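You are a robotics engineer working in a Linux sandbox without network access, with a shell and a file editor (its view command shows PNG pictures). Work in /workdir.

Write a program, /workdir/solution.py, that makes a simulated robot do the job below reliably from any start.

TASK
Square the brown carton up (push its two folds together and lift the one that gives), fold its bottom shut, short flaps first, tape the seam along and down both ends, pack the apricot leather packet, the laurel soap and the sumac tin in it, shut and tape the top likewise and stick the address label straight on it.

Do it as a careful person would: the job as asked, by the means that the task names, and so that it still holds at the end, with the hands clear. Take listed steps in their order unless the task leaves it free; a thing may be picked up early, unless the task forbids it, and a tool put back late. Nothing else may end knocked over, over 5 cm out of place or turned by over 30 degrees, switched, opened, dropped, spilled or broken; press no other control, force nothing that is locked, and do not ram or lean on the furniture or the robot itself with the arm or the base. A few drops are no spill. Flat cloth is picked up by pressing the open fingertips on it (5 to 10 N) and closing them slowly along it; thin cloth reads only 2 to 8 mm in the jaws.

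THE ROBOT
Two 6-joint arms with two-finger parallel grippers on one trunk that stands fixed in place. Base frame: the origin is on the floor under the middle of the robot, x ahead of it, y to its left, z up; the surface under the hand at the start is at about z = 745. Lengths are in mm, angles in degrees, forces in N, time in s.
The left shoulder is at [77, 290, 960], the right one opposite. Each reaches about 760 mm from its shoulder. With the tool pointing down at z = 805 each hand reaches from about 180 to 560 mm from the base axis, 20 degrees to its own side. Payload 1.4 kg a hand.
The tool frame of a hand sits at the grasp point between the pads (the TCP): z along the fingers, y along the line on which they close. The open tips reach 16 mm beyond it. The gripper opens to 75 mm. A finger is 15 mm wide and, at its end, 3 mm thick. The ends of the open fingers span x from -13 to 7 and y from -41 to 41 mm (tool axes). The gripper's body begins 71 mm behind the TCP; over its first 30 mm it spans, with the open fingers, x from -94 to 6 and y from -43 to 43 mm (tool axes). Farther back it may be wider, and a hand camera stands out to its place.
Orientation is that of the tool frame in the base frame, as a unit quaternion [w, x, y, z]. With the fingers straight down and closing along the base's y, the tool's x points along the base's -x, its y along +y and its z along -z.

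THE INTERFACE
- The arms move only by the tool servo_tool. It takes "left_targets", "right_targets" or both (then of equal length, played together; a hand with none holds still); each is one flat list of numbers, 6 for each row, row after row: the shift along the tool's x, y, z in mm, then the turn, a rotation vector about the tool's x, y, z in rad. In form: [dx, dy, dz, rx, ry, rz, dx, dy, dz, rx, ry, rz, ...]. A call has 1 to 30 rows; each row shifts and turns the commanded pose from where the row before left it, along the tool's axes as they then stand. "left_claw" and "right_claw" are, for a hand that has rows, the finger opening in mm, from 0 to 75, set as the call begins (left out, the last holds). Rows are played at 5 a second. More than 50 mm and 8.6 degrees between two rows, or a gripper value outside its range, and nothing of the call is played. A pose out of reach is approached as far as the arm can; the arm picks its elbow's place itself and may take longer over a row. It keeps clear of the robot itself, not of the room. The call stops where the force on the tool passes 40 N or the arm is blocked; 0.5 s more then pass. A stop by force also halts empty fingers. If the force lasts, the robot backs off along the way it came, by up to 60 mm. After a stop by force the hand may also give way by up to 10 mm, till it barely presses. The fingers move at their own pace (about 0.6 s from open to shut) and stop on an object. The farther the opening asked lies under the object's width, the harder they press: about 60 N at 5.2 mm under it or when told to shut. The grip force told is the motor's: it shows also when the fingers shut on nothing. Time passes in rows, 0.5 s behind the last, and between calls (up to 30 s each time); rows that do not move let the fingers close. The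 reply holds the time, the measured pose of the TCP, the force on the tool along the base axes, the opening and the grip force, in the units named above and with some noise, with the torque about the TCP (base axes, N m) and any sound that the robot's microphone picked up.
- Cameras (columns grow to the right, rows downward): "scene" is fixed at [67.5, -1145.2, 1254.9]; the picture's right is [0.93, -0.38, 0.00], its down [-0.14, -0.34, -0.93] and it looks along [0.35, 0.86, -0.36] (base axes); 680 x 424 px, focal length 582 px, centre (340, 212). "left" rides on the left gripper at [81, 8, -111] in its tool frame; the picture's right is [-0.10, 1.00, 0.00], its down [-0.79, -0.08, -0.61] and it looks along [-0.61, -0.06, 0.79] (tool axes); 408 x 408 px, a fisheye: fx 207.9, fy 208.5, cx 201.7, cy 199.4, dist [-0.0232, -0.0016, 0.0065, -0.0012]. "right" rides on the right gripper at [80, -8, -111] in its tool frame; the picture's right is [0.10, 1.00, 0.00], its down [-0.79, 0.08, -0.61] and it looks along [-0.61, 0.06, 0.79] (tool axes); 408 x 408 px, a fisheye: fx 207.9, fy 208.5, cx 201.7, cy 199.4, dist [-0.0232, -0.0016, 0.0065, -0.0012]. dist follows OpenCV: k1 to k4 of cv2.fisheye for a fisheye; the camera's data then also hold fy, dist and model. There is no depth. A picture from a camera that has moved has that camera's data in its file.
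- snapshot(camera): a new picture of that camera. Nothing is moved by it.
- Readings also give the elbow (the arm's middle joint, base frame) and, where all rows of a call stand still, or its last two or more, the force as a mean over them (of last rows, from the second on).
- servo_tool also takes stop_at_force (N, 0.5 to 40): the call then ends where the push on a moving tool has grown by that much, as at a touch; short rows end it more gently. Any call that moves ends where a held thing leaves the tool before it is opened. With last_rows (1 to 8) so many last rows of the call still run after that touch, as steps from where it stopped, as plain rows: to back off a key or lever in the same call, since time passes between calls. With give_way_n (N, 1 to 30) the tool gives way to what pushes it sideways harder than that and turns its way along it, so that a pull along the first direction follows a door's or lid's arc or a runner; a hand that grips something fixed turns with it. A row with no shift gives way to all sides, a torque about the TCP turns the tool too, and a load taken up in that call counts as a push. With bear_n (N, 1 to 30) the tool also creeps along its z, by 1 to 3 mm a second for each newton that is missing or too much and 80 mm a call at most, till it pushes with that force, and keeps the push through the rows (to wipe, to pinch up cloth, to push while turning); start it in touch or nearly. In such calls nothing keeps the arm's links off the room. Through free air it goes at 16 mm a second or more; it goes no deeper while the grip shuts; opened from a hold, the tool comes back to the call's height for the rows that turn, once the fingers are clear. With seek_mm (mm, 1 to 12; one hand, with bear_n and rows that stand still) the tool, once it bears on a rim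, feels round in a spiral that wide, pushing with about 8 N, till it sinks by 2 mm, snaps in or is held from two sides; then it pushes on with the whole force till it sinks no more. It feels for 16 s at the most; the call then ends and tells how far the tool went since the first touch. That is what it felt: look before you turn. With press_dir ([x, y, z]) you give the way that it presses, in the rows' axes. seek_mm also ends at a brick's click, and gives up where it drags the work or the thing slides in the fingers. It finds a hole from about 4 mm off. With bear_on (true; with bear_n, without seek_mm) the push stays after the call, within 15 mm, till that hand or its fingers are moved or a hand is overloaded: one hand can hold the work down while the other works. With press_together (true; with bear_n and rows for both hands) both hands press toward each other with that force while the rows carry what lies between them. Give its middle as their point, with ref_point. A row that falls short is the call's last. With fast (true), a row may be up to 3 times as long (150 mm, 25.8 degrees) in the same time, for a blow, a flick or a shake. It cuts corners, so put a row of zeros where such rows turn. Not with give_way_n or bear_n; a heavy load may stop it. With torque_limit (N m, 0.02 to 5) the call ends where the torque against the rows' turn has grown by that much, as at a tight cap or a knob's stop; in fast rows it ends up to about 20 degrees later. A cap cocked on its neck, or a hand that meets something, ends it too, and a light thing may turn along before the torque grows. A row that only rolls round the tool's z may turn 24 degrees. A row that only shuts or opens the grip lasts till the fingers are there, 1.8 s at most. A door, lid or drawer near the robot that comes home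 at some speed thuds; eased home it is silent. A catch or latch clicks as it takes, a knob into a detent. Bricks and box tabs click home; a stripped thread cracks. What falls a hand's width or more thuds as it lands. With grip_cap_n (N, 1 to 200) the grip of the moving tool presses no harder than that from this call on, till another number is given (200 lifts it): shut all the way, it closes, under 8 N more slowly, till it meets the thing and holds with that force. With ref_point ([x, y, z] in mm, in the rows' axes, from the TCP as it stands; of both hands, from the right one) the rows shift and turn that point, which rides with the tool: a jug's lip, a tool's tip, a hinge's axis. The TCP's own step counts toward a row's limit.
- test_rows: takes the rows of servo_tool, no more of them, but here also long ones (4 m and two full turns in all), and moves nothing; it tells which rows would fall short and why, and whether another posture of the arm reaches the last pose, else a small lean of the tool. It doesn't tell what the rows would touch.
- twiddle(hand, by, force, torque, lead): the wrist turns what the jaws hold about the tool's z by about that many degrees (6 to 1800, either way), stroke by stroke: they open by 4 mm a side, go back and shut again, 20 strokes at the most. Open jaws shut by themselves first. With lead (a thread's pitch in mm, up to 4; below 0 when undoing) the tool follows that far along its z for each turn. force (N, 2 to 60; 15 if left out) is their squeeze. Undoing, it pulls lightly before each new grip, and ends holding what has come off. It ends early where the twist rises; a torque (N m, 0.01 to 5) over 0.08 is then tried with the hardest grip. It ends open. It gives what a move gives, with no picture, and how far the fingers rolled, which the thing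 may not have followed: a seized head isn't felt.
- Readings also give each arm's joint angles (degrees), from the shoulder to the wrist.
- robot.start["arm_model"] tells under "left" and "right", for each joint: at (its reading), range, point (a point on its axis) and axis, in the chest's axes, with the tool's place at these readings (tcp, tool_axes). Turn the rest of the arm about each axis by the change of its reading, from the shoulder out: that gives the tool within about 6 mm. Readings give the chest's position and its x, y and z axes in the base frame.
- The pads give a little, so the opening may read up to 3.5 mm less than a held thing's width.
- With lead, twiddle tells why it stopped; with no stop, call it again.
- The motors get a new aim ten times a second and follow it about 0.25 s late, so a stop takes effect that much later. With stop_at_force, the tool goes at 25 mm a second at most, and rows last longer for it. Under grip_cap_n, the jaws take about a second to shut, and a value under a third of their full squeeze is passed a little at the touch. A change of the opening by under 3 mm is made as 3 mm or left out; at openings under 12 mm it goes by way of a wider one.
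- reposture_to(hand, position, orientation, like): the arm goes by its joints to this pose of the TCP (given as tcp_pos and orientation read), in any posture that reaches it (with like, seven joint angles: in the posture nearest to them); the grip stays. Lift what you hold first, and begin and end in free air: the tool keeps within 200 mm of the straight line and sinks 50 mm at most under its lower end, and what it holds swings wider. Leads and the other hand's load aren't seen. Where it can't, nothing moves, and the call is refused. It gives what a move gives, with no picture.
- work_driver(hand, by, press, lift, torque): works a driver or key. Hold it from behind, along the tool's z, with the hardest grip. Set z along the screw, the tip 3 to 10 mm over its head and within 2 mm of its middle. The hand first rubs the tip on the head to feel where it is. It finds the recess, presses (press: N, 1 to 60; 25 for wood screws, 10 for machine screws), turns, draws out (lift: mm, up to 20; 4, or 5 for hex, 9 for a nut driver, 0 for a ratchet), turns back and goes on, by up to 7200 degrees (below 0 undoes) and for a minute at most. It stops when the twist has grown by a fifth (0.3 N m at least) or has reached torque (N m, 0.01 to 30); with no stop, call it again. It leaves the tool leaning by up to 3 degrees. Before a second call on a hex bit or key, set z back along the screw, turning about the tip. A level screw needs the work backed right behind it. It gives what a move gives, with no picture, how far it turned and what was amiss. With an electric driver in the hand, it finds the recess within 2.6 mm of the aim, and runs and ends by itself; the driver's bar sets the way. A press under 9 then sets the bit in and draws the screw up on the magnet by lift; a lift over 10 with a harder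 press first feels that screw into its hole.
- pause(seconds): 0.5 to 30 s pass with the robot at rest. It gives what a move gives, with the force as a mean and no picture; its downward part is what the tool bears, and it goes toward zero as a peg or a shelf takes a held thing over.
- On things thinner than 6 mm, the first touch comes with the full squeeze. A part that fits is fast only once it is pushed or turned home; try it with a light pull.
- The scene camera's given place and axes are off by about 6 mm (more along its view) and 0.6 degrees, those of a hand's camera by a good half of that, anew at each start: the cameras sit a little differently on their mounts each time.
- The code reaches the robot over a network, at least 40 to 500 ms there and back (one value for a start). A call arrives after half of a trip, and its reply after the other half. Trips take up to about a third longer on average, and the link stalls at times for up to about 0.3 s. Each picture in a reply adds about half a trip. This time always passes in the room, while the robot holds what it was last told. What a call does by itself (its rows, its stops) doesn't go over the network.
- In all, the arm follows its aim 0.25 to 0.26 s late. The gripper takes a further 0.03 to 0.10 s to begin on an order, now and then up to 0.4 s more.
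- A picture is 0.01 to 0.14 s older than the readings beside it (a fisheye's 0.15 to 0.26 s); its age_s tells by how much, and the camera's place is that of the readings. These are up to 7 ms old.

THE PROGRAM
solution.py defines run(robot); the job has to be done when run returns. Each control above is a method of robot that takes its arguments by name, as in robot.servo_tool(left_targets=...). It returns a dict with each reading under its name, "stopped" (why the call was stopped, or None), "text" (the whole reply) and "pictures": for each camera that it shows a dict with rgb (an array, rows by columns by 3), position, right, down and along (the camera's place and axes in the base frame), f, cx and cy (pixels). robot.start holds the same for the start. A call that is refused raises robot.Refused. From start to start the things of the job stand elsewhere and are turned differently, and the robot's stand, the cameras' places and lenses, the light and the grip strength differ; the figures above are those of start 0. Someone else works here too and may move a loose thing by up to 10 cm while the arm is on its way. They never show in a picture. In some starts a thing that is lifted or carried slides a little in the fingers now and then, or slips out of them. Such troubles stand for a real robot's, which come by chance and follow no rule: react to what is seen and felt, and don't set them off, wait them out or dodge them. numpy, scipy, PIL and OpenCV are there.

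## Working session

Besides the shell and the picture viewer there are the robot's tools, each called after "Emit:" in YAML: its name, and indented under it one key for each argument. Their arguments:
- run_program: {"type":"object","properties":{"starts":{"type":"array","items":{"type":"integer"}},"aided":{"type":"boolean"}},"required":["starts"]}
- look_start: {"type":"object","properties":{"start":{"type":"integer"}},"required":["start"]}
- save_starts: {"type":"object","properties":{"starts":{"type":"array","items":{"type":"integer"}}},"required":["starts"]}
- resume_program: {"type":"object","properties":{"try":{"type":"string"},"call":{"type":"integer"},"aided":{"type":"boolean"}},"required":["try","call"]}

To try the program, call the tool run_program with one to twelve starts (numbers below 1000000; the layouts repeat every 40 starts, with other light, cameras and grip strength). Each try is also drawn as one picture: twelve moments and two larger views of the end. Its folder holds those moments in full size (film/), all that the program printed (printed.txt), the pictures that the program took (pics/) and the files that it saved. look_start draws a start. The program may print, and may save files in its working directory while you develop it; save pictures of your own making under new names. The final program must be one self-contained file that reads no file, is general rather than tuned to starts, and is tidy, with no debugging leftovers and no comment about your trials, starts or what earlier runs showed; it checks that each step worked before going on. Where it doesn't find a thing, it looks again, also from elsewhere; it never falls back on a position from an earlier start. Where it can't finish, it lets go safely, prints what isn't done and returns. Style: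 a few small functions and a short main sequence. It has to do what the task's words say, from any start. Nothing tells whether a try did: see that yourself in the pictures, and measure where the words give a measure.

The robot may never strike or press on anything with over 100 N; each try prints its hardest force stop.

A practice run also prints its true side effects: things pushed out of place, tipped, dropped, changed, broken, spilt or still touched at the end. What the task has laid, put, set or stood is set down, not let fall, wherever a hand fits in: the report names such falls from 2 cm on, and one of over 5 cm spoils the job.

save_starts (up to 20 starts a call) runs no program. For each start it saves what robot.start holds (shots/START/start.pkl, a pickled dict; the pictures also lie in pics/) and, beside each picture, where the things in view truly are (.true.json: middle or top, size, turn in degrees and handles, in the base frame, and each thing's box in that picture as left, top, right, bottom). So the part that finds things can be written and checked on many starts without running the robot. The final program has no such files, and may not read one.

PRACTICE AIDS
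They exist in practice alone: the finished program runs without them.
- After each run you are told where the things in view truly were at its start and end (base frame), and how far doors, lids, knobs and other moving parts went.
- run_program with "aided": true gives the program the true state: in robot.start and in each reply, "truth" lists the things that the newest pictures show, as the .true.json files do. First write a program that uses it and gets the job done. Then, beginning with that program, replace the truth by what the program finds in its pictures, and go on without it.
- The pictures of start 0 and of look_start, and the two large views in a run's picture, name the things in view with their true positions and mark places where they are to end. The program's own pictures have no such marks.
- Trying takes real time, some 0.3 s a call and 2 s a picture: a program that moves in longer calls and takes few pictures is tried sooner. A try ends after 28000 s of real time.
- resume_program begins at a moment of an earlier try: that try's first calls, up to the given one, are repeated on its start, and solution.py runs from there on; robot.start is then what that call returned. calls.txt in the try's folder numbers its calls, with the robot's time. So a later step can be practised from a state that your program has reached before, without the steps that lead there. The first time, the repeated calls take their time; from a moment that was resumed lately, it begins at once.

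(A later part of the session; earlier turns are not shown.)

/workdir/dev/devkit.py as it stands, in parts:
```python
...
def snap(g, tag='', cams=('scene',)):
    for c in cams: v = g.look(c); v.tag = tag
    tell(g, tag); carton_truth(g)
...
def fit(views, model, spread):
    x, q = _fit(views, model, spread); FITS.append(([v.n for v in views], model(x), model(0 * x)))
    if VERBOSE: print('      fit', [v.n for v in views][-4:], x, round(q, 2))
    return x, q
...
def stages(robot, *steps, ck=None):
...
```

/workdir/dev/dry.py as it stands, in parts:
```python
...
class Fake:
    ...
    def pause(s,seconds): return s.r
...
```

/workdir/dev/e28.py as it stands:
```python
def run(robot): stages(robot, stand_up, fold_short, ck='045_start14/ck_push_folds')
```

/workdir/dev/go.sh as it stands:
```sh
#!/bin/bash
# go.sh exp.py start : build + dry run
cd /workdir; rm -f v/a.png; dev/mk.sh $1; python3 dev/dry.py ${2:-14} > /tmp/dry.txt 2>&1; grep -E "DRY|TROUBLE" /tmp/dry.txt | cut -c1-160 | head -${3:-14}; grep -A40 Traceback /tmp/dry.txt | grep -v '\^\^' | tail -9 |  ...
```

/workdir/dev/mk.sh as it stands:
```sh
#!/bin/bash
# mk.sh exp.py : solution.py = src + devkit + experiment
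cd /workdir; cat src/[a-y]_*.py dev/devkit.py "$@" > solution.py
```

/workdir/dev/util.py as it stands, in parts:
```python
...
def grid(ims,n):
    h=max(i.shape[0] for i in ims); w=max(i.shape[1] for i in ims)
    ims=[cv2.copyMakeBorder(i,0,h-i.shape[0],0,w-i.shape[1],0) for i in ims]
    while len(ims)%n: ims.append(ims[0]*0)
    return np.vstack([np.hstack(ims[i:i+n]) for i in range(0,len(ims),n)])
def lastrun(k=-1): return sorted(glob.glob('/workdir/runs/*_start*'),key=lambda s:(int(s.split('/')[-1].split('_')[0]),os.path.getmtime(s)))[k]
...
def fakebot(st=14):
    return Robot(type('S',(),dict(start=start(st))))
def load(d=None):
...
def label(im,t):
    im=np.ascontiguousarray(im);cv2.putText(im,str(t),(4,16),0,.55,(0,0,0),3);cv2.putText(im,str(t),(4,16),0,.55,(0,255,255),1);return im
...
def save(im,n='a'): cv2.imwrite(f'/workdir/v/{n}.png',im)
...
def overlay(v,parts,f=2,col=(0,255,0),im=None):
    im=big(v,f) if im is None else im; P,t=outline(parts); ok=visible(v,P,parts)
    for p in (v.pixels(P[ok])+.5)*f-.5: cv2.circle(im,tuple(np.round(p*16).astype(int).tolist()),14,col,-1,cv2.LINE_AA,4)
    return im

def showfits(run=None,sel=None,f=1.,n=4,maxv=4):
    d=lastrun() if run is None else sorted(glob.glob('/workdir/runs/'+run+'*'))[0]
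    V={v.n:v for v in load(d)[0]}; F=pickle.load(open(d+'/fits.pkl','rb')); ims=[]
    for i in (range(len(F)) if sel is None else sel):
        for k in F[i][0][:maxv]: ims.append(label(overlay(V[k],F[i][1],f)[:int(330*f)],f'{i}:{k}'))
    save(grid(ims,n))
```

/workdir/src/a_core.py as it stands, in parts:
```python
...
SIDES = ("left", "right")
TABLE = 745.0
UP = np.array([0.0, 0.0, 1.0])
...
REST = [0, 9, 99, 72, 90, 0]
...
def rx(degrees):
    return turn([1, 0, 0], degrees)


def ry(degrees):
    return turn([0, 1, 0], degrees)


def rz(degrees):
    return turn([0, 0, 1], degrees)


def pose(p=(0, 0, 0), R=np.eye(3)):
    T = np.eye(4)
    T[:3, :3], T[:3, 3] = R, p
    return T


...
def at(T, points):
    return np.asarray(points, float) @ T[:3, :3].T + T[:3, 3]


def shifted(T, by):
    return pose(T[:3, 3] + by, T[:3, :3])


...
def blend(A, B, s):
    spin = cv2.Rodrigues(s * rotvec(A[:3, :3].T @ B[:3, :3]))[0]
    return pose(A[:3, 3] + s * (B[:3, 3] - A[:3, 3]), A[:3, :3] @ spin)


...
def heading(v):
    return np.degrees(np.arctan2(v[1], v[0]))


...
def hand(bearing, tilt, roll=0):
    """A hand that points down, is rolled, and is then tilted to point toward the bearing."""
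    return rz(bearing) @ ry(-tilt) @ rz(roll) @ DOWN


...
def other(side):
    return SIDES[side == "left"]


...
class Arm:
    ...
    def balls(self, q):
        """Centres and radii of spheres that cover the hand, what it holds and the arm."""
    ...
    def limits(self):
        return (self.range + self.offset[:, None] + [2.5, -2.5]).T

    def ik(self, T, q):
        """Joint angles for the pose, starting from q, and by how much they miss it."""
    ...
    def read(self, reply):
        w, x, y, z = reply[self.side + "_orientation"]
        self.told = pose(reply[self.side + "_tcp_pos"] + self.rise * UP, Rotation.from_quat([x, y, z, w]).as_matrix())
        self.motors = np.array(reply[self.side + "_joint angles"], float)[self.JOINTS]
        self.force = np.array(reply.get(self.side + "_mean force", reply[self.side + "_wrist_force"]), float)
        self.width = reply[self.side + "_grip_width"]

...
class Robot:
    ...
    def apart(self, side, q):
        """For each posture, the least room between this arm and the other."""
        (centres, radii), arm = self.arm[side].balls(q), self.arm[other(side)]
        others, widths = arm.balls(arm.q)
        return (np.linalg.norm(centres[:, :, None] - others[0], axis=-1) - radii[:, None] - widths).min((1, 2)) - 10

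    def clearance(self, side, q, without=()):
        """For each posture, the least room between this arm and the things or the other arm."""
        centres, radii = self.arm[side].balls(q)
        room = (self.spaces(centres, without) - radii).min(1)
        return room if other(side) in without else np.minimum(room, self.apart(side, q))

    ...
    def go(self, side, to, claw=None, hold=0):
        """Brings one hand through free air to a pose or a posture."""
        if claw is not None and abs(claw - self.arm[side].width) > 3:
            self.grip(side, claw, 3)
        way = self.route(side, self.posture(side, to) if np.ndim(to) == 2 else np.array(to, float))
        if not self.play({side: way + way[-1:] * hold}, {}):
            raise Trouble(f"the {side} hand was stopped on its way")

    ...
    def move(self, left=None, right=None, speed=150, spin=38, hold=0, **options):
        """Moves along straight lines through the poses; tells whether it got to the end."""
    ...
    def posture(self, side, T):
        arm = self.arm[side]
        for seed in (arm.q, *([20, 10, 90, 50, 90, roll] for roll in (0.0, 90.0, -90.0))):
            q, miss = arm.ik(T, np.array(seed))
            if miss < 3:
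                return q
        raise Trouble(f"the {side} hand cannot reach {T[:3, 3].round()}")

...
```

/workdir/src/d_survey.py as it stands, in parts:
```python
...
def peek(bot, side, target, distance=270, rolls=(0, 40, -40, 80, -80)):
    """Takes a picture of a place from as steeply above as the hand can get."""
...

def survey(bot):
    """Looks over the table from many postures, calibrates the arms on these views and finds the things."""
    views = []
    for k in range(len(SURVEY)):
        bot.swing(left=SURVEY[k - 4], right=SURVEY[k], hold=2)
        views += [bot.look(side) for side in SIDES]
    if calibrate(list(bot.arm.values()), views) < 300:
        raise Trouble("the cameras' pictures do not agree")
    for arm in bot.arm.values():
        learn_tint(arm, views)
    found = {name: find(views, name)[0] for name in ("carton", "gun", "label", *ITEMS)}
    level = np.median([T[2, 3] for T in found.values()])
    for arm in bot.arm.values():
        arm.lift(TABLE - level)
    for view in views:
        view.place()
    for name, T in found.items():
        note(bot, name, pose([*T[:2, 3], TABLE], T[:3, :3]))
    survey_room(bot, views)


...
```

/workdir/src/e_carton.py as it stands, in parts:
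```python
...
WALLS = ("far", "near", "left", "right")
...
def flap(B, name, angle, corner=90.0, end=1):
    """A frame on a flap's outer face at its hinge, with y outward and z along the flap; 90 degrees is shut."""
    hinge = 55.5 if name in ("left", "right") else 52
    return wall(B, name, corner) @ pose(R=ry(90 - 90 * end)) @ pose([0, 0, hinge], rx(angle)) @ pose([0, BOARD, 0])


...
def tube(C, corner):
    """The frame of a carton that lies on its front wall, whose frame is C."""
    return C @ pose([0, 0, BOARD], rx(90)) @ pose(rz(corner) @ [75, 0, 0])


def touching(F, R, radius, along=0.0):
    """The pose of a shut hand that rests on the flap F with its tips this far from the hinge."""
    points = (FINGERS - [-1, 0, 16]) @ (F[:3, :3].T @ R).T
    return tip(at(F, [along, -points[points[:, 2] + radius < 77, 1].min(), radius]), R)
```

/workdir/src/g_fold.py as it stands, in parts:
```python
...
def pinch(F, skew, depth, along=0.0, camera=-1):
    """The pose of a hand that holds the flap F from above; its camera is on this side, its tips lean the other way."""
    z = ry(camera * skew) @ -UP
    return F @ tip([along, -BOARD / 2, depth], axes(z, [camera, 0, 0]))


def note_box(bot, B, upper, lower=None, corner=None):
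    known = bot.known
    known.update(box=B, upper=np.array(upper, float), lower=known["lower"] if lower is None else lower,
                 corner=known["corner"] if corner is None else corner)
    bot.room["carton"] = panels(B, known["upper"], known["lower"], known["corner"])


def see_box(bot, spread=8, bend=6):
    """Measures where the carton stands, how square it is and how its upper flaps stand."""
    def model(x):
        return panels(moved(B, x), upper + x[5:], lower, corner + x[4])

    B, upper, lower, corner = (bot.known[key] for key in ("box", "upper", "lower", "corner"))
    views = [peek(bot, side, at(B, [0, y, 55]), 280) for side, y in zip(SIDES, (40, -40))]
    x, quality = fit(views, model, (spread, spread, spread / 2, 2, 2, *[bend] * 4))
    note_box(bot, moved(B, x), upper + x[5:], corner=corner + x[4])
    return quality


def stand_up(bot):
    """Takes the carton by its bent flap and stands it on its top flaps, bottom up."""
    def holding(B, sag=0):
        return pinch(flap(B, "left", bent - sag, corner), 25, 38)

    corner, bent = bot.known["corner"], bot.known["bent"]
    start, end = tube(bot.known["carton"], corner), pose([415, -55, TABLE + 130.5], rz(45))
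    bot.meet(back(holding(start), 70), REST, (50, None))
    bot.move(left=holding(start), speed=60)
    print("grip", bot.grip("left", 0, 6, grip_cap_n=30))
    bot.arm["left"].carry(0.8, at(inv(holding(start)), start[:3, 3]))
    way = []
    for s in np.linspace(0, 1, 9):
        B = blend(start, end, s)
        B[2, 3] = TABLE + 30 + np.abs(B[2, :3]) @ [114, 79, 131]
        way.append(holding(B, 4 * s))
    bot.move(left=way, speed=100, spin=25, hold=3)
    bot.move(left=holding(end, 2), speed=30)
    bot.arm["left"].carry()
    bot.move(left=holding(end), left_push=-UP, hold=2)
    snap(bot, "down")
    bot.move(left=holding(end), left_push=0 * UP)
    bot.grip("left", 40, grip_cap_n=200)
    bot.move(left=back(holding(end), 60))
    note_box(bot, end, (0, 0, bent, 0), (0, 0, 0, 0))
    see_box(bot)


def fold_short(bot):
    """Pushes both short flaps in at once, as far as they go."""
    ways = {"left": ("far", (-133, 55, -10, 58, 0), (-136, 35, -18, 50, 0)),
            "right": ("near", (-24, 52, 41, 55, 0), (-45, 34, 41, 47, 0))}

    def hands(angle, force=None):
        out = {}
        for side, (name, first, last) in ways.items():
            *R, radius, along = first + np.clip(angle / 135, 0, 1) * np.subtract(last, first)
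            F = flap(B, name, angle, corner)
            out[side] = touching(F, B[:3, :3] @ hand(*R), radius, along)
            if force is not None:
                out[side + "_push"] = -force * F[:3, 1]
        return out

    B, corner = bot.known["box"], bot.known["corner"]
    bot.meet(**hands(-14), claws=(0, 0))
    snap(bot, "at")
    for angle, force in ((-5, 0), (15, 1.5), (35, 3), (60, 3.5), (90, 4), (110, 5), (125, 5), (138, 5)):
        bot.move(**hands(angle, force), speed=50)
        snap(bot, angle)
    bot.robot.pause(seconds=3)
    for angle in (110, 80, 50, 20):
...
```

Emit:
resume_program:
  try: "045_start14"
  call: 101
  aided: true

```text
start 14: the program ran to its end; ended at 302 s after 46 calls; force stops 0; side effects: none; picture: runs/046_start14/film.png
truly, at the start (base frame, mm): apricot leather packet middle [402.0, 390.0, 760.0], turned -170.0 degrees; brown carton inside top [446.0, -24.0, 823.0], turned -90.0 degrees; laurel soap middle [360.0, -362.0, 766.0], turned -90.0 degrees; sumac tin middle [460.0, -366.0, 763.0], turned -94.0 degrees; address label middle [427.0, 255.0, 825.0], turned -170.0 degrees; brown carton back bottom flap middle [402.0, -174.0, 756.0], turned to 0.0 degrees (shut 90.0, open 0.0); brown carton right bottom flap middle [406.0, -209.0, 749.0], turned to -0.0 degrees (shut 90.0, open 0.0); brown carton left bottom flap middle [406.0, 11.0, 753.0], turned to 0.0 degrees (shut 90.0, open 0.0); label feeder middle [433.0, 222.0, 787.0], turned -170.0 degrees; brown carton front bottom flap middle [402.0, -24.0, 747.0], turned to 0.0 degrees (shut 90.0, open 0.0); brown carton back wall middle [496.0, -173.0, 756.0], turned to 178.0 degrees (shut 90.0, open 0.0); brown carton right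 wall middle [496.0, -209.0, 749.0], turned to 2.0 degrees (shut 90.0, open 0.0); brown carton left wall middle [495.0, 12.0, 753.0], turned to 2.0 degrees (shut 90.0, open 0.0); label tray middle [420.0, 297.0, 751.0], turned -170.0 degrees; brown carton back top flap middle [590.0, -173.0, 756.0], turned to 0.0 degrees (shut 90.0, open 0.0); brown carton right top flap middle [586.0, -208.0, 749.0], turned to -0.0 degrees (shut 90.0, open 0.0)
truly, at the end (base frame, mm): brown carton middle [414.0, -162.0, 876.0], turned 51.0 degrees; apricot leather packet middle [402.0, 391.0, 760.0], turned -169.0 degrees; brown carton inside top [354.0, -113.0, 926.0], turned 51.0 degrees; laurel soap middle [360.0, -362.0, 766.0], turned -90.0 degrees; sumac tin middle [460.0, -366.0, 763.0], turned -94.0 degrees; address label middle [427.0, 255.0, 825.0], turned -169.0 degrees; brown carton right bottom flap middle [436.0, -16.0, 966.0], turned to 1.4 degrees (shut 90.0, open 0.0); brown carton front bottom flap middle [414.0, -162.0, 970.0], turned to 0.0 degrees (shut 90.0, open 0.0); brown carton left bottom flap middle [296.0, -188.0, 966.0], turned to 1.3 degrees (shut 90.0, open 0.0); brown carton back bottom flap middle [303.0, -30.0, 965.0], turned to -29.5 degrees (shut 90.0, open 0.0); brown carton right wall middle [436.0, -15.0, 876.0], turned to 77.4 degrees (shut 90.0, open 0.0); brown carton back wall middle [318.0, -42.0, 876.0], turned to 102.6 degrees (shut 90.0, open 0.0); brown carton left wall middle [295.0, -189.0, 876.0], turned to 77.4 degrees (shut 90.0, open 0.0); brown carton left top flap middle [295.0, -189.0, 787.0], turned to 0.0 degrees (shut 90.0, open 0.0); brown carton front top flap middle [414.0, -161.0, 783.0], turned to 1.0 degrees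 (shut 90.0, open 0.0); brown carton back top flap middle [318.0, -42.0, 783.0], turned to 0.1 degrees (shut 90.0, open 0.0)
truly, parts that move: brown carton back bottom flap turns from 90 (shut) to 0 (open) degrees: 0 at the start, -33 to 0 on the way, -29.5 at the end; brown carton right bottom flap turns from 90 (shut) to 0 (open) degrees: -0 at the start, -0 to 7.2 on the way, 1.4 at the end; brown carton left bottom flap turns from 90 (shut) to 0 (open) degrees: 0 at the start, -9.5 to 7.5 on the way, 1.3 at the end; brown carton front bottom flap turns from 90 (shut) to 0 (open) degrees: 0 at the start, 0 to 0.1 on the way, 0 at the end; brown carton back wall turns from 90 (shut) to 0 (open) degrees: 178 at the start, 45 to 178 on the way, 102.6 at the end; brown carton right wall turns from 90 (shut) to 0 (open) degrees: 2 at the start, 2 to 135 on the way, 77.4 at the end; brown carton left wall turns from 90 (shut) to 0 (open) degrees: 2 at the start, 2 to 135 on the way, 77.4 at the end; brown carton back top flap turns from 90 (shut) to 0 (open) degrees: 0 at the start, -0.4 to 0.1 on the way, 0.1 at the end
grip 3.0
112 down l [339.  11. 980.] e[ 2. -1.  5.] a1 P[ 0.5 -0.2 -2. ] w3 r [ 328. -299.  965.] e[-0.  1. -2.] a1 P[ 0.1 -0.1  0.9] w0
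      soap[ 360 -362  766]y-90t0 B101 Bb-31 Bt-0 C[ 459 -122  876]y46t90 Fb0 Ft0 L79 Lb0 Lt0 R79 Rb-0 acket[402 391 760]y-169t0 c tin[ 460 -366  763]y-94t0 label[427 255 825]y-169t0
      fit [117, 119] [-0.6 -1.8  0.9  0.9 -0.5  0.7 -5.1  4.7 -1.7] 0.36
checkpoint stand_up at call 119
119  l [ 336.   24. 1073.] e[ 1. -0.  0.] a0 P[ 0.4 -0.5 -1.1] w40 r [ 378. -120. 1071.] e[-1. -1. -2.] a1 P[0.3 0.2 0. ] w0
     Bb-30
125 at l [508.  57. 988.] e[-3.  3. -2.] a1 P[ 0.  -0.3  0.2] w0 r [ 320. -148. 1020.] e[10. 11. 32.] a7 P[ 2.4 -0.3 -4.6] w0
     C[ 458 -123  878]y46t90 Rt0
127 -5 l [501.  48. 993.] e[-1.  1. -1.] a0 P[-0.   0.   0.3] w0 r [ 330. -140. 1019.] e[12. 10. 27.] a7 P[ 0.6 -0.4 -4.3] w0
     C[ 459 -122  876]y46t90 Lb8
129 15 l [482.  28. 992.] e[-4. -2. -2.] a1 P[-0.5 -0.4 -0.2] w0 r [ 341. -127. 1003.] e[ 8.  9. 11.] a3 P[-0.  -0.  -1.8] w0
     C[ 455 -126  877]y47t90 Ft1 Lb2 Rb2
131 35 l [461.   9. 984.] e[-11.  -7.  -3.] a3 P[-0.2 -0.5 -1.3] w0 r [ 348. -113.  983.] e[ 2.  8. -3.] a2 P[-1.  -0.4  1. ] w0
     C[ 436 -144  876]y47t90 Lb1 Rb3
133 60 l [451.   4. 962.] e[-11.   0. -10.] a3 P[-0.3 -0.5 -0.9] w0 r [ 354. -105.  959.] e[ -4.   4. -11.] a2 P[-0.2 -0.2 -0.3] w0
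     C[ 423 -155  876]y49t90 Rb2
135 90 l [450.   6. 935.] e[ -5.   9. -13.] a3 P[ 0.1 -0.8 -2.2] w0 r [ 351. -109.  933.] e[-13.  -6. -15.] a4 P[ 1.1  0.1 -1.8] w0
     C[ 414 -163  876]y50t90 Lb2 Rb4
137 110 l [460.  12. 922.] e[ 4. 15. -9.] a4 P[ 0.7 -1.3 -4.9] w0 r [ 347. -120.  924.] e[-17. -17.  -8.] a7 P[ 2.5  1.  -6.6] w0
     Lb-0 Rb7
139 125 l [471.  17. 915.] e[12. 18. -5.] a4 P[ 0.4 -0.8 -4. ] w0 r [ 341. -131.  917.] e[-20. -25.  -4.] a9 P[ 3.7  1.2 -9.3] w0
     C[ 414 -163  877]y50t90 Lb-3 Rb6
141 138 l [476.  19. 913.] e[13. 15.  2.] a4 P[ 1.5 -0.3 -4.7] w0 r [ 333. -139.  913.] e[-25. -30.  -0.] a11 P[  4.3   1.3 -10.8] w0
     C[ 415 -163  876]y50t90 Lb-9 Rb5
147 free l [482.  27. 992.] e[-0.  0. -1.] a0 P[-0.2  0.2  0.1] w0 r [ 337. -130.  992.] e[1. 2. 1.] a0 P[ 1.2  0.2 -1.1] w0
     B103 C[ 414 -162  876]y51t90 L77 Lb1 R77 Rb1
checkpoint fold_short at call 147
147  l [482.  27. 992.] e[-0.  0. -1.] a0 P[-0.2  0.2  0.1] w0 r [ 337. -130.  992.] e[1. 2. 1.] a0 P[ 1.2  0.2 -1.1] w0
```

```bash
cd /workdir/dev; python3 -c "
from util import *
V,_,_=load(); import pickle; F=pickle.load(open(lastrun()+'/fits.pkl','rb'))
ims=[label(cv2.resize(v.rgb[60:380,150:520,::-1],None,fx=1.,fy=1.),f'{v.n} {getattr(v,\"tag\",\"\")}') for v in V if v.arm is None][:6]
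ims+=[overlay(v,F[0][1],1)[:320,20:390] for v in V if v.arm]
save(grid(ims,4))"
```

```text
(no output)
```

View /workdir/v/a.png

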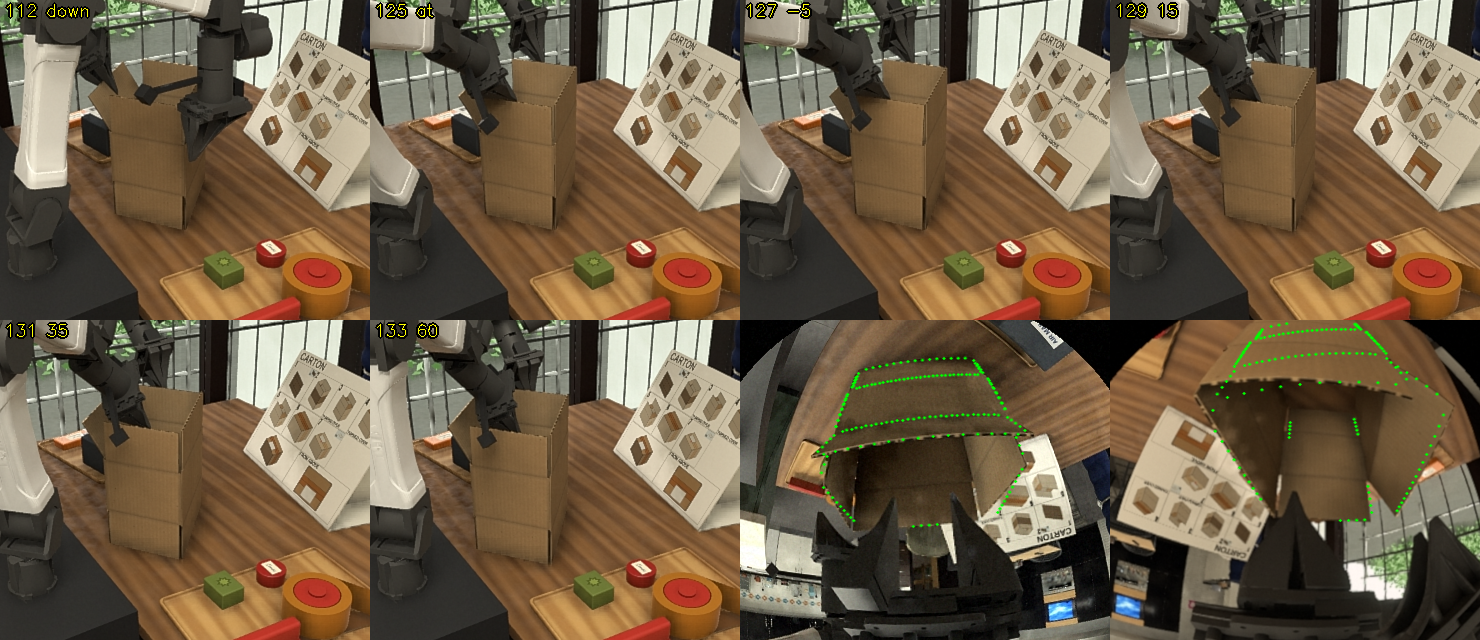

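```bash
cd /workdir; python3 - <<'EOF'
p='/workdir/src/g_fold.py'; s=open(p).read()
s=s.replace('''        B = blend(start, end, s)
''','''        B = pose(blend(start, end, s)[:3, 3], rz(turns[0] + s * (turns[1] - turns[0])) @ rx(90 - 90 * s))
''').replace('''    way = []
''','''    way, turns = [], [heading(B[:3, 0]) for B in (start, end)]
''')
s=s.replace('''    views = [peek(bot, side, at(B, [0, y, 55]), 280) for side, y in zip(SIDES, (40, -40))]
    x, quality = fit(views, model, (spread, spread, spread / 2, 2, 2, *[bend] * 4))''','''    views = look_round(bot, at(B, [0, 0, 50]))
    x, quality = fit(views, model, (spread, spread, spread / 2, 2, 4, *[bend] * 4))''')
open(p,'w').write(s)
p='/workdir/src/d_survey.py'; s=open(p).read()
s=s.replace('''def survey(bot):''','''def look_round(bot, target, distance=330):
    """Takes two pictures of a place with each hand."""
    views = []
    for side in SIDES:
        if bot.apart(side, bot.arm[side].q)[0] < 120:
            bot.go(other(side), REST)
        views += [peek(bot, side, target, distance, rolls) for rolls in ((70, 50), (-70, -50))]
    return views


def survey(bot):''')
open(p,'w').write(s)
EOF
echo "def run(robot): stages(robot, stand_up, ck='045_start14/ck_push_folds')" > dev/e28.py; dev/go.sh dev/e28.py 14
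```

```text
TROUBLE the left hand cannot reach [ 420. -140. 1018.]
built
```

```bash
cd /workdir/dev; cat > s6.py <<'EOF'
from util import *
g=fakebot(14); g.arm['right'].q=np.array(REST,float); g.arm['left'].width=3
def way(start,end,skew,lead,bulge,along=0):
    turns=[heading(B[:3,0]) for B in (start,end)]; out=[]
    for s in np.linspace(0,1,9):
        B=pose(blend(start,end,s)[:3,3]+np.sin(np.pi*s)*np.array([*bulge,0]), rz(turns[0]+s**lead*(turns[1]-turns[0]))@rx(90-90*s))
        B[2,3]=TABLE+30+np.abs(B[2,:3])@[114,79,131]
        out.append(pinch(flap(B,'left',-31),skew,38,along))
    return out
def margin(w):
    arm=g.arm['left']; 
    try: q=g.posture('left',w[0])
    except Trouble: return -99
    m=99; lo,hi=arm.limits()
    for T in w:
        q,miss=arm.ik(T,q)
        if miss>3: return -int(miss)
        m=min(m,np.minimum(q-lo,hi-q).min(),(q[2]-20)/2,g.clearance('left',q,('right',))[0]/3)
    return int(m)
for endp in ((415,-55,45),(440,-70,14),(450,60,45)):
  end=pose([*endp[:2],875.5],rz(endp[2])); print(endp)
  for skew in (25,40,50):
    for lead in (1,1.5,2.2):
        for bulge in ((0,0),(-40,60)):
            r=[margin(way(tube(pose([x,y,745],rz(yaw)),89),end,skew,lead,bulge)) for x,y,yaw in ((490,-140,-88),(510,-180,-95),(460,-170,-80),(490,0,-90),(470,110,-90))]
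            if min(r)>-20: print(skew,lead,bulge,r)
EOF
python3 s6.py
```

```text
(415, -55, 45)
25 1.5 (-40, 60) [-12, -6, -11, 6, 11]
25 2.2 (-40, 60) [-5, -11, -4, 7, 11]
40 1 (-40, 60) [7, 7, 7, 7, 7]
40 1.5 (0, 0) [-1, -15, -10, 7, 7]
40 1.5 (-40, 60) [7, 7, 7, 7, 7]
40 2.2 (0, 0) [7, -9, 5, 7, 7]
40 2.2 (-40, 60) [7, 7, 7, 7, 7]
50 1 (0, 0) [-15, -15, -15, -15, -15]
50 1 (-40, 60) [-15, -15, -15, -15, -15]
50 1.5 (0, 0) [-15, -15, -15, -15, -15]
50 1.5 (-40, 60) [-15, -15, -15, -15, -15]
50 2.2 (0, 0) [-15, -15, -15, -15, -15]
50 2.2 (-40, 60) [-15, -15, -15, -15, -15]
(440, -70, 14)
25 2.2 (-40, 60) [-6, -16, -10, -16, 6]
40 1 (-40, 60) [19, 15, 17, 27, 15]
40 1.5 (0, 0) [-10, -19, -16, 14, 15]
40 1.5 (-40, 60) [21, 18, 21, 27, 15]
40 2.2 (0, 0) [-7, -18, -3, 11, 15]
40 2.2 (-40, 60) [20, 15, 21, 25, 15]
50 1 (0, 0) [16, 10, 13, 27, 13]
50 1 (-40, 60) [30, 27, 28, 28, 13]
50 1.5 (0, 0) [19, 14, 18, 27, 13]
50 1.5 (-40, 60) [31, 29, 31, 28, 13]
50 2.2 (0, 0) [18, 13, 19, 24, 13]
50 2.2 (-40, 60) [30, 27, 31, 28, 13]
(450, 60, 45)
25 2.2 (-40, 60) [5, -8, 6, 9, 11]
40 1 (0, 0) [1, -7, -10, 20, 15]
40 1 (-40, 60) [23, 20, 20, 30, 15]
40 1.5 (0, 0) [14, 8, 12, 24, 15]
40 1.5 (-40, 60) [28, 25, 27, 30, 15]
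40 2.2 (0, 0) [16, 10, 16, 22, 15]
40 2.2 (-40, 60) [28, 25, 29, 30, 15]
50 1 (0, 0) [21, 17, 18, 23, 13]
50 1 (-40, 60) [23, 23, 23, 23, 13]
50 1.5 (0, 0) [23, 23, 23, 23, 13]
50 1.5 (-40, 60) [23, 23, 23, 23, 13]
50 2.2 (0, 0) [23, 23, 23, 23, 13]
50 2.2 (-40, 60) [23, 23, 23, 23, 13]
```

```bash
cd /workdir; python3 - <<'EOF'
p='/workdir/src/g_fold.py'; s=open(p).read()
s=s.replace('''pose(blend(start, end, s)[:3, 3], rz(turns[0] + s * (turns[1] - turns[0])) @ rx(90 - 90 * s))''','''pose(blend(start, end, s)[:3, 3] + np.sin(np.pi * s) * np.array([-40, 60, 0]),
                 rz(turns[0] + s ** 1.5 * (turns[1] - turns[0])) @ rx(90 - 90 * s))''').replace('corner), 25, 38)','corner), 38, 38)').replace('[415, -55, TABLE','[425, -50, TABLE')
open(p,'w').write(s)
EOF
dev/go.sh dev/e28.py 14
```

```text
built
```

Emit:
resume_program:
  try: "045_start14"
  call: 101
  aided: true

```text
start 14: the program ran to its end; ended at 262 s after 22 calls; force stops 0; side effects: none; picture: runs/047_start14/film.png
truly, at the start (base frame, mm): apricot leather packet middle [402.0, 390.0, 760.0], turned -170.0 degrees; brown carton inside top [446.0, -24.0, 823.0], turned -90.0 degrees; laurel soap middle [360.0, -362.0, 766.0], turned -90.0 degrees; sumac tin middle [460.0, -366.0, 763.0], turned -94.0 degrees; address label middle [427.0, 255.0, 825.0], turned -170.0 degrees; brown carton back bottom flap middle [402.0, -174.0, 756.0], turned to 0.0 degrees (shut 90.0, open 0.0); brown carton right bottom flap middle [406.0, -209.0, 749.0], turned to -0.0 degrees (shut 90.0, open 0.0); brown carton left bottom flap middle [406.0, 11.0, 753.0], turned to 0.0 degrees (shut 90.0, open 0.0); label feeder middle [433.0, 222.0, 787.0], turned -170.0 degrees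; brown carton front bottom flap middle [402.0, -24.0, 747.0], turned to 0.0 degrees (shut 90.0, open 0.0); brown carton back wall middle [496.0, -173.0, 756.0], turned to 178.0 degrees (shut 90.0, open 0.0); brown carton right wall middle [496.0, -209.0, 749.0], turned to 2.0 degrees (shut 90.0, open 0.0); brown carton left wall middle [495.0, 12.0, 753.0], turned to 2.0 degrees (shut 90.0, open 0.0); label tray middle [420.0, 297.0, 751.0], turned -170.0 degrees; brown carton back top flap middle [590.0, -173.0, 756.0], turned to 0.0 degrees (shut 90.0, open 0.0); brown carton right top flap middle [586.0, -208.0, 749.0], turned to -0.0 degrees (shut 90.0, open 0.0)
truly, at the end (base frame, mm): brown carton middle [488.0, -101.0, 876.0], turned 46.0 degrees; apricot leather packet middle [402.0, 391.0, 760.0], turned -169.0 degrees; brown carton inside top [432.0, -48.0, 926.0], turned 46.0 degrees; laurel soap middle [360.0, -362.0, 766.0], turned -90.0 degrees; sumac tin middle [460.0, -366.0, 763.0], turned -94.0 degrees; address label middle [427.0, 255.0, 825.0], turned -169.0 degrees; brown carton left bottom flap middle [357.0, -127.0, 966.0], turned to 0.0 degrees (shut 90.0, open 0.0); brown carton back bottom flap middle [366.0, 22.0, 965.0], turned to -29.6 degrees (shut 90.0, open 0.0); brown carton front bottom flap middle [488.0, -101.0, 970.0], turned to 0.1 degrees (shut 90.0, open 0.0); brown carton right bottom flap middle [511.0, 35.0, 966.0], turned to -0.0 degrees (shut 90.0, open 0.0); brown carton left wall middle [357.0, -127.0, 876.0], turned to 88.0 degrees (shut 90.0, open 0.0); brown carton back wall middle [380.0, 9.0, 876.0], turned to 92.0 degrees (shut 90.0, open 0.0); brown carton right wall middle [511.0, 35.0, 876.0], turned to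 88.0 degrees (shut 90.0, open 0.0); brown carton left top flap middle [357.0, -127.0, 787.0], turned to 0.0 degrees (shut 90.0, open 0.0); brown carton back top flap middle [380.0, 9.0, 783.0], turned to -0.6 degrees (shut 90.0, open 0.0); brown carton front top flap middle [488.0, -100.0, 783.0], turned to 0.5 degrees (shut 90.0, open 0.0)
truly, parts that move: brown carton back bottom flap turns from 90 (shut) to 0 (open) degrees: 0 at the start, -32.9 to 0 on the way, -29.6 at the end; brown carton right bottom flap turns from 90 (shut) to 0 (open) degrees: -0 at the start, -0 to -0 on the way, -0 at the end; brown carton left bottom flap turns from 90 (shut) to 0 (open) degrees: 0 at the start, 0 to 0 on the way, 0 at the end; brown carton front bottom flap turns from 90 (shut) to 0 (open) degrees: 0 at the start, 0 to 0.1 on the way, 0.1 at the end; brown carton back wall turns from 90 (shut) to 0 (open) degrees: 178 at the start, 90.5 to 178 on the way, 92 at the end; brown carton right wall turns from 90 (shut) to 0 (open) degrees: 2 at the start, 2 to 89.5 on the way, 88 at the end; brown carton left wall turns from 90 (shut) to 0 (open) degrees: 2 at the start, 2 to 89.5 on the way, 88 at the end; brown carton back top flap turns from 90 (shut) to 0 (open) degrees: 0 at the start, -0.6 to 0 on the way, -0.6 at the end
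grip 3.0
112 down l [348.  13. 979.] e[ 1. -2.  5.] a1 P[ 1.  -0.3 -2.2] w3 r [ 329. -298.  965.] e[-0.  2. -2.] a1 P[ 0.1 -0.3  0.7] w0
      soap[ 360 -362  766]y-90t0 B92 Bb-31 Bt-0 C[ 488 -100  876]y47t90 Fb0 Ft0 L88 Lb0 Lt0 R88 Rb-0 acket[402 391 760]y-169t0 c tin[ 460 -366  763]y-94t0 label[427 255 825]y-169t0
      fit [117, 119, 121, 123] [-2.6 -1.2  0.5  2.5 -2.3 -1.9  3.3  2.5 -0.7] 0.47
checkpoint stand_up at call 123
123  l [ 352.   27. 1111.] e[-1.  1.  6.] a1 P[ 2.1 -1.1 -3.1] w40 r [ 335. -105. 1103.] e[-0.  1. -1.] a0 P[ 0.1 -0.2  0.1] w0
     Bb-30 Bt-1 C[ 488 -101  876]y46t90
```

```bash
cd /workdir/dev; python3 -c "
from util import *
showfits(f=1.,n=4)"
```

```text
(no output)
```

View /workdir/v/a.png

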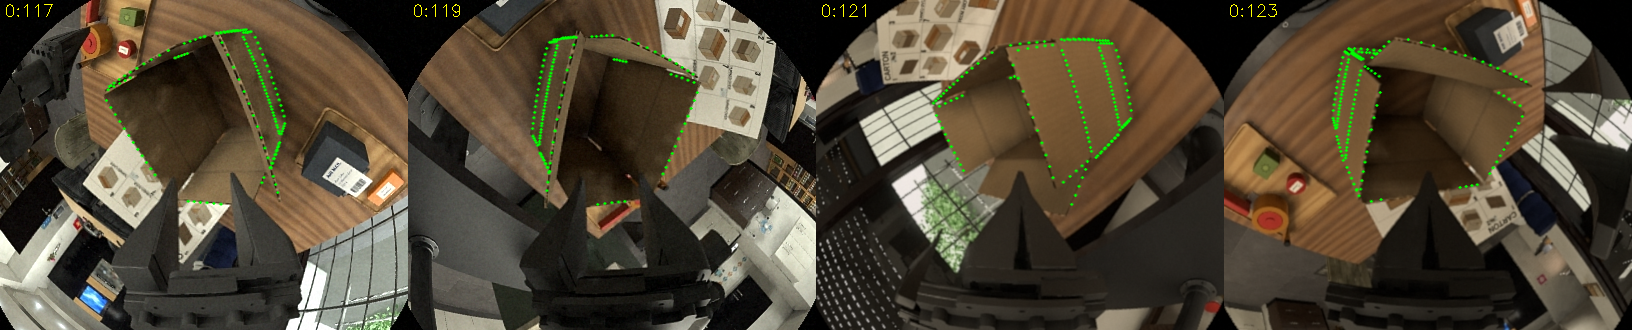

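```bash
cd /workdir/dev; python3 -c "
from util import *
V,arms,log=load()
for n,name,r in log[-9:]:
    if name=='servo_tool': print(n,r['left_joint angles'],r['right_joint angles'],r['left_wrist_force'],r['text'][:100].replace('\n','|'))
(c,r),(d,s)=[a.balls(a.q) for a in arms.values()]
D=np.linalg.norm(c[0][:,None]-d[0],axis=-1)-r[:,None]-s
for k in np.argsort(D.ravel())[:5]: i,j=np.unravel_index(k,D.shape); print(i,j,D[i,j].round(),c[0][i],d[0][j])
print(arms['left'].q,arms['left'].aim,arms['left'].motors,arms['left'].range)
"; ls ../runs/047_start14/film | tail -3
```

```text
115 [61.9, 5.9, 0.0, 98.3, 61.2, 132.8, 109.6] [0.5, 9.0, 0.0, 98.2, 69.5, 87.7, 2.8] [0.3, 1.7, -2.7] time: 240.0|left_tcp_pos: [307.1, 12.3, 1007.6]|left_orientation: [0.369, -0.416, 0.826, -0.091]|lef
116 [35.6, 8.7, 0.0, 72.4, 68.0, 84.6, 61.1] [0.5, 9.0, 0.0, 98.2, 69.5, 87.7, 2.8] [-0.6, -0.3, 0.7] time: 244.2|left_tcp_pos: [350.1, 25.8, 1104.6]|left_orientation: [0.143, -0.2, 0.942, -0.228]|left_
118 [48.3, 8.6, 0.0, 71.9, 68.6, 90.8, -67.9] [0.4, 9.0, 0.0, 98.2, 69.5, 87.7, 2.8] [-1.2, 1.8, -1.2] time: 250.1|left_tcp_pos: [358.2, 29.5, 1106.5]|left_orientation: [0.261, 0.818, 0.51, 0.052]|left_w
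120 [48.3, 8.6, 0.0, 71.9, 68.6, 90.8, -67.9] [45.6, -29.4, 0.0, 119.0, 41.8, 95.6, -59.4] [-0.3, 0.4, -0.8] time: 255.7|left_tcp_pos: [358.2, 29.5, 1106.6]|left_orientation: [0.262, 0.818, 0.51, 0.052]|left_w
122 [48.4, 8.6, 0.0, 71.8, 68.6, 90.8, -67.9] [26.8, -5.0, 0.0, 86.4, 65.1, 83.7, 66.4] [0.0, 0.1, -0.6] time: 261.4|left_tcp_pos: [358.3, 29.4, 1106.7]|left_orientation: [0.262, 0.818, 0.51, 0.052]|left_w
10 6 55.0 [ 311.9  -19.7 1189. ] [ 329.6 -121.1 1179.6]
9 0 57.0 [ 277.2   -6.4 1169.3] [ 222.9  -93.5 1182.8]
10 0 69.0 [ 311.9  -19.7 1189. ] [ 222.9  -93.5 1182.8]
10 21 69.0 [ 311.9  -19.7 1189. ] [ 331.8 -121.6 1150.5]
22 6 74.0 [ 333.7   -9.4 1164. ] [ 329.6 -121.1 1179.6]
[ 50.1   9.   72.9  68.3  93.1 -64.6] [ 48.3   8.4  72.7  68.1  90.7 -68.4] [ 48.4   8.6  71.8  68.6  90.8 -67.9] [[-148.  173.]
 [ -88.  118.]
 [   2.  175.]
 [ -88.   88.]
 [   2.  178.]
 [-118.  118.]]
09_250s.png
10_262s.png
11_262s.png
```

```bash
cd /workdir; echo "def run(robot): stages(robot, fold_short, ck='047_start14/ck_stand_up')" > dev/e28.py; dev/go.sh dev/e28.py 14
```

```text
built
```

Emit:
resume_program:
  try: "047_start14"
  call: 123
  aided: true

```text
start 14: the program ran to its end; ended at 302 s after 26 calls; force stops 0; side effects: none; picture: runs/048_start14/film.png
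truly, at the start (base frame, mm): apricot leather packet middle [402.0, 390.0, 760.0], turned -170.0 degrees; brown carton inside top [446.0, -24.0, 823.0], turned -90.0 degrees; laurel soap middle [360.0, -362.0, 766.0], turned -90.0 degrees; sumac tin middle [460.0, -366.0, 763.0], turned -94.0 degrees; address label middle [427.0, 255.0, 825.0], turned -170.0 degrees; brown carton back bottom flap middle [402.0, -174.0, 756.0], turned to 0.0 degrees (shut 90.0, open 0.0); brown carton right bottom flap middle [406.0, -209.0, 749.0], turned to -0.0 degrees (shut 90.0, open 0.0); brown carton left bottom flap middle [406.0, 11.0, 753.0], turned to 0.0 degrees (shut 90.0, open 0.0); label feeder middle [433.0, 222.0, 787.0], turned -170.0 degrees; brown carton front bottom flap middle [402.0, -24.0, 747.0], turned to 0.0 degrees (shut 90.0, open 0.0); brown carton back wall middle [496.0, -173.0, 756.0], turned to 178.0 degrees (shut 90.0, open 0.0); brown carton right wall middle [496.0, -209.0, 749.0], turned to 2.0 degrees (shut 90.0, open 0.0); brown carton left wall middle [495.0, 12.0, 753.0], turned to 2.0 degrees (shut 90.0, open 0.0); label tray middle [420.0, 297.0, 751.0], turned -170.0 degrees; brown carton back top flap middle [590.0, -173.0, 756.0], turned to 0.0 degrees (shut 90.0, open 0.0); brown carton right top flap middle [586.0, -208.0, 749.0], turned to -0.0 degrees (shut 90.0, open 0.0)
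truly, at the end (base frame, mm): brown carton middle [502.0, -129.0, 876.0], turned 73.0 degrees; apricot leather packet middle [402.0, 391.0, 760.0], turned -169.0 degrees; brown carton inside top [428.0, -107.0, 926.0], turned 73.0 degrees; laurel soap middle [360.0, -362.0, 766.0], turned -90.0 degrees; sumac tin middle [460.0, -366.0, 763.0], turned -94.0 degrees; address label middle [427.0, 255.0, 825.0], turned -169.0 degrees; brown carton right bottom flap middle [467.0, 15.0, 965.0], turned to 15.0 degrees (shut 90.0, open 0.0); brown carton back bottom flap middle [360.0, -32.0, 965.0], turned to -29.6 degrees (shut 90.0, open 0.0); brown carton left bottom flap middle [407.0, -189.0, 966.0], turned to 1.4 degrees (shut 90.0, open 0.0); brown carton right wall middle [473.0, 23.0, 876.0], turned to 69.9 degrees (shut 90.0, open 0.0); brown carton back wall middle [378.0, -38.0, 876.0], turned to 110.1 degrees (shut 90.0, open 0.0); brown carton left wall middle [407.0, -190.0, 876.0], turned to 69.9 degrees (shut 90.0, open 0.0); brown carton front bottom flap middle [502.0, -129.0, 970.0], turned to -0.6 degrees (shut 90.0, open 0.0); brown carton right top flap middle [473.0, 23.0, 787.0], turned to 0.0 degrees (shut 90.0, open 0.0); brown carton left top flap middle [406.0, -190.0, 787.0], turned to -0.5 degrees (shut 90.0, open 0.0); brown carton back top flap middle [379.0, -38.0, 783.0], turned to 0.4 degrees (shut 90.0, open 0.0)
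truly, parts that move: brown carton back bottom flap turns from 90 (shut) to 0 (open) degrees: 0 at the start, -51.8 to 0 on the way, -29.6 at the end; brown carton right bottom flap turns from 90 (shut) to 0 (open) degrees: -0 at the start, -0 to 30.7 on the way, 15 at the end; brown carton left bottom flap turns from 90 (shut) to 0 (open) degrees: 0 at the start, 0 to 9.7 on the way, 1.4 at the end; brown carton front bottom flap turns from 90 (shut) to 0 (open) degrees: 0 at the start, -0.6 to 0.1 on the way, -0.6 at the end; brown carton back wall turns from 90 (shut) to 0 (open) degrees: 178 at the start, 90.5 to 178 on the way, 110.1 at the end; brown carton right wall turns from 90 (shut) to 0 (open) degrees: 2 at the start, 2 to 89.5 on the way, 69.9 at the end; brown carton left wall turns from 90 (shut) to 0 (open) degrees: 2 at the start, 2 to 89.5 on the way, 69.9 at the end; brown carton back top flap turns from 90 (shut) to 0 (open) degrees: 0 at the start, -13 to 0.4 on the way, 0.4 at the end
127 at l [518.  57. 990.] e[-2. -0. -1.] a0 P[-0.7  0.9  0.7] w0 r [ 315. -153.  989.] e[-1.  0. -1.] a0 P[ 1.1  0.  -0.8] w0
      soap[ 360 -362  766]y-90t0 B92 Bb-30 Bt-1 C[ 488 -101  876]y46t90 Fb0 L88 Lb0 Lt0 R88 Rb-0 Rt0 acket[402 391 760]y-169t0 c tin[ 460 -366  763]y-94t0 label[427 255 825]y-169t0
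129 -5 l [510.  50. 993.] e[-1.  1. -3.] a1 P[-0.2  0.3  0.6] w0 r [ 325. -144.  993.] e[-1.  1. -1.] a0 P[ 1.   0.  -0.5] w0
131 15 l [501.  40. 994.] e[ 6.  7. -2.] a2 P[-2.2 -2.  -0.6] w0 r [ 338. -134.  988.] e[-3. -4. -5.] a2 P[ 2.2  1.6 -0.9] w0
     B94 Bt-0 C[ 489 -100  876]y47t90 L86 Lb10 R86 Rb10
133 35 l [486.  24. 989.] e[6. 4. 1.] a2 P[-2.7 -2.1 -0.9] w0 r [ 347. -125.  974.] e[ -7.  -7. -13.] a4 P[2.1 2.4 0.2] w0
     B116 C[ 492 -145  876]y64t90 Fb-1 L64 Lb1 R64 Rb13
135 60 l [466.  12. 965.] e[-3.  4. -8.] a2 P[-1.7 -0.8 -1.2] w0 r [ 364. -104.  970.] e[-3.  2. -2.] a1 P[ 1.4  0.7 -1.9] w0
     B119 Bb-31 Bt-1 C[ 474 -159  876]y65t90 L61 R61 Rb14
137 90 l [473.  11. 950.] e[11.  9.  1.] a3 P[-1.4 -1.6 -4.1] w0 r [ 361. -105.  947.] e[-12.  -5.  -2.] a3 P[ 4.4  0.7 -6.7] w0
     B126 Bb-52 Bt-6 C[ 478 -167  876]y67t90 L54 R54 Rb21
139 110 l [478.  16. 930.] e[14. 14. -3.] a4 P[-0.2 -1.6 -5.5] w0 r [ 364. -106.  946.] e[-9. -6. 12.] a2 P[  4.7   0.1 -11.5] w0
     Bt-9 C[ 480 -169  876]y67t90 Rb27
141 125 l [483.  19. 920.] e[16. 14. -1.] a4 P[ 0.2 -0.6 -4.8] w0 r [ 367. -107.  945.] e[-3. -4. 22.] a2 P[  4.5  -0.3 -13.6] w0
     B127 Bb-51 Bt-12 C[ 481 -171  876]y67t90 L53 R53 Rb31
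143 138 l [490.  22. 915.] e[19. 14.  3.] a4 P[ 0.7 -0.2 -4.5] w0 r [ 368. -107.  945.] e[ 2. -1. 30.] a3 P[  4.8  -1.  -16.1] w0
     Bb-52 Bt-13 C[ 482 -172  876]y67t91 Rb30
149 free l [490.  31. 993.] e[-2.  1. -2.] a0 P[-0.5  0.7  1.1] w0 r [ 345. -126.  992.] e[ 0.  1. -0.] a0 P[-0.8 -0.3  0.6] w0
     B110 Bb-30 Bt0 C[ 502 -129  876]y73t90 L70 R70 Rb15
checkpoint fold_short at call 149
149  l [490.  31. 993.] e[-2.  1. -2.] a0 P[-0.5  0.7  1.1] w0 r [ 345. -126.  992.] e[ 0.  1. -0.] a0 P[-0.8 -0.3  0.6] w0
```

```bash
cd /workdir/dev; python3 -c "
from util import *
V,_,_=load()
ims=[label(cv2.resize(v.rgb[70:290,190:400,::-1],None,fx=1.8,fy=1.8,interpolation=cv2.INTER_CUBIC),f'{v.n} {getattr(v,\"tag\",\"\")}') for v in V if v.arm is None][1:5]
save(grid(ims,4))"
```

```text
(no output)
```

View /workdir/v/a.png

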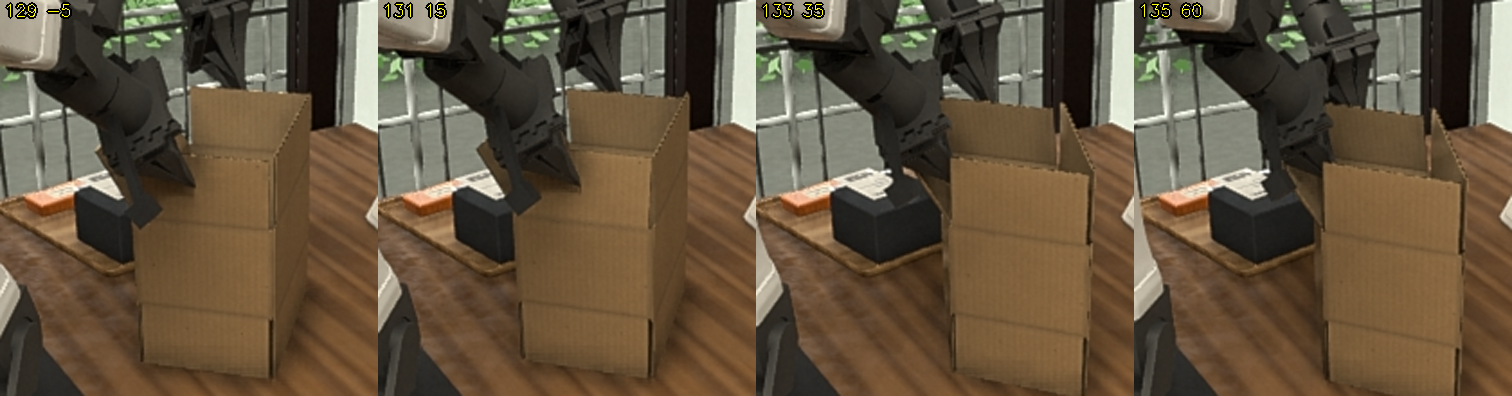

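```bash
cd /workdir
python3 - <<'EOF'
p='/workdir/src/g_fold.py'; s=open(p).read()
s=s.replace('[425, -50, TABLE + 130.5], rz(45)','[435, -70, TABLE + 130.5], rz(14)')
a=s.index('    snap(bot, "down")')
s=s[:a]+'''    note_box(bot, end, (0, 0, bent, 0), (0, 0, 0, 0))
    see_box(bot, ["right"], 4)


def fold_short(bot):
    """Folds the short flaps in as far as they go, while the left hand holds the carton."""
    def hands(angle, force=0):
        F = flap(B, name, angle, corner)
        R = B[:3, :3] @ hand(0, np.interp(angle, [0, 50, 135], tilts))
        push = force * B[:3, :3] @ ry(np.sign(F[:3, 0] @ B[:3, 1]) * -min(90 - angle, slope)) @ -UP
        return dict(left=bot.arm["left"].goal, right=touching(F, R, 55, along), right_push=push,
                    left_push=-push * [0.5, 0.5, 0] - UP)

    B, corner = bot.known["box"], bot.known["corner"]
    for name, tilts, slope, along in (("near", (6, 0, 20), 50, 20), ("far", (55, 50, 25), 35, -10)):
        bot.go("right", shifted(hands(-10)["right"], 15 * UP), 0)
        for angle, force in ((-3, 0), (10, 2), (25, 3), (45, 3.5), (65, 3.5), (90, 4), (110, 4.5), (125, 5), (140, 5)):
            bot.move(**hands(angle, force), speed=50)
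            snap(bot, angle)
        bot.robot.pause(seconds=3)
        for angle in (110, 80, 50):
            bot.move(**hands(angle), speed=70)
        snap(bot, "free")
        bot.known["upper"][WALLS.index(name)] = 85
        note_box(bot, B, bot.known["upper"])
'''
s=s.replace('def see_box(bot, spread=8, bend=6):','def see_box(bot, sides=SIDES, spread=8, bend=6):').replace('look_round(bot, at(B, [0, 0, 50]))','look_round(bot, at(B, [0, 0, 50]), sides)')
open(p,'w').write(s)
p='/workdir/src/d_survey.py'; s=open(p).read()
s=s.replace('def look_round(bot, target, distance=330):','def look_round(bot, target, sides=SIDES, distance=330):').replace('''    for side in SIDES:
        if bot.apart(side, bot.arm[side].q)[0] < 120:''','''    for side in sides:
        if other(side) in sides and bot.apart(side, bot.arm[side].q)[0] < 120:''')
open(p,'w').write(s)
EOF
cat > dev/e28.py <<'EOF'
def run(robot): stages(robot, stand_up, fold_short, ck='045_start14/ck_push_folds')
EOF
dev/go.sh dev/e28.py 14; cd dev; python3 -c "
from util import *
B=np.eye(4)
for n in ('near','far'): F=flap(B,n,0); print(n,F[:3,0],ry(np.sign(F[:3,0]@B[:3,1])*-45)@-UP)"
```

```text
built
near [0. 1. 0.] [ 0.7  0.  -0.7]
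far [ 0. -1.  0.] [-0.7  0.  -0.7]
```

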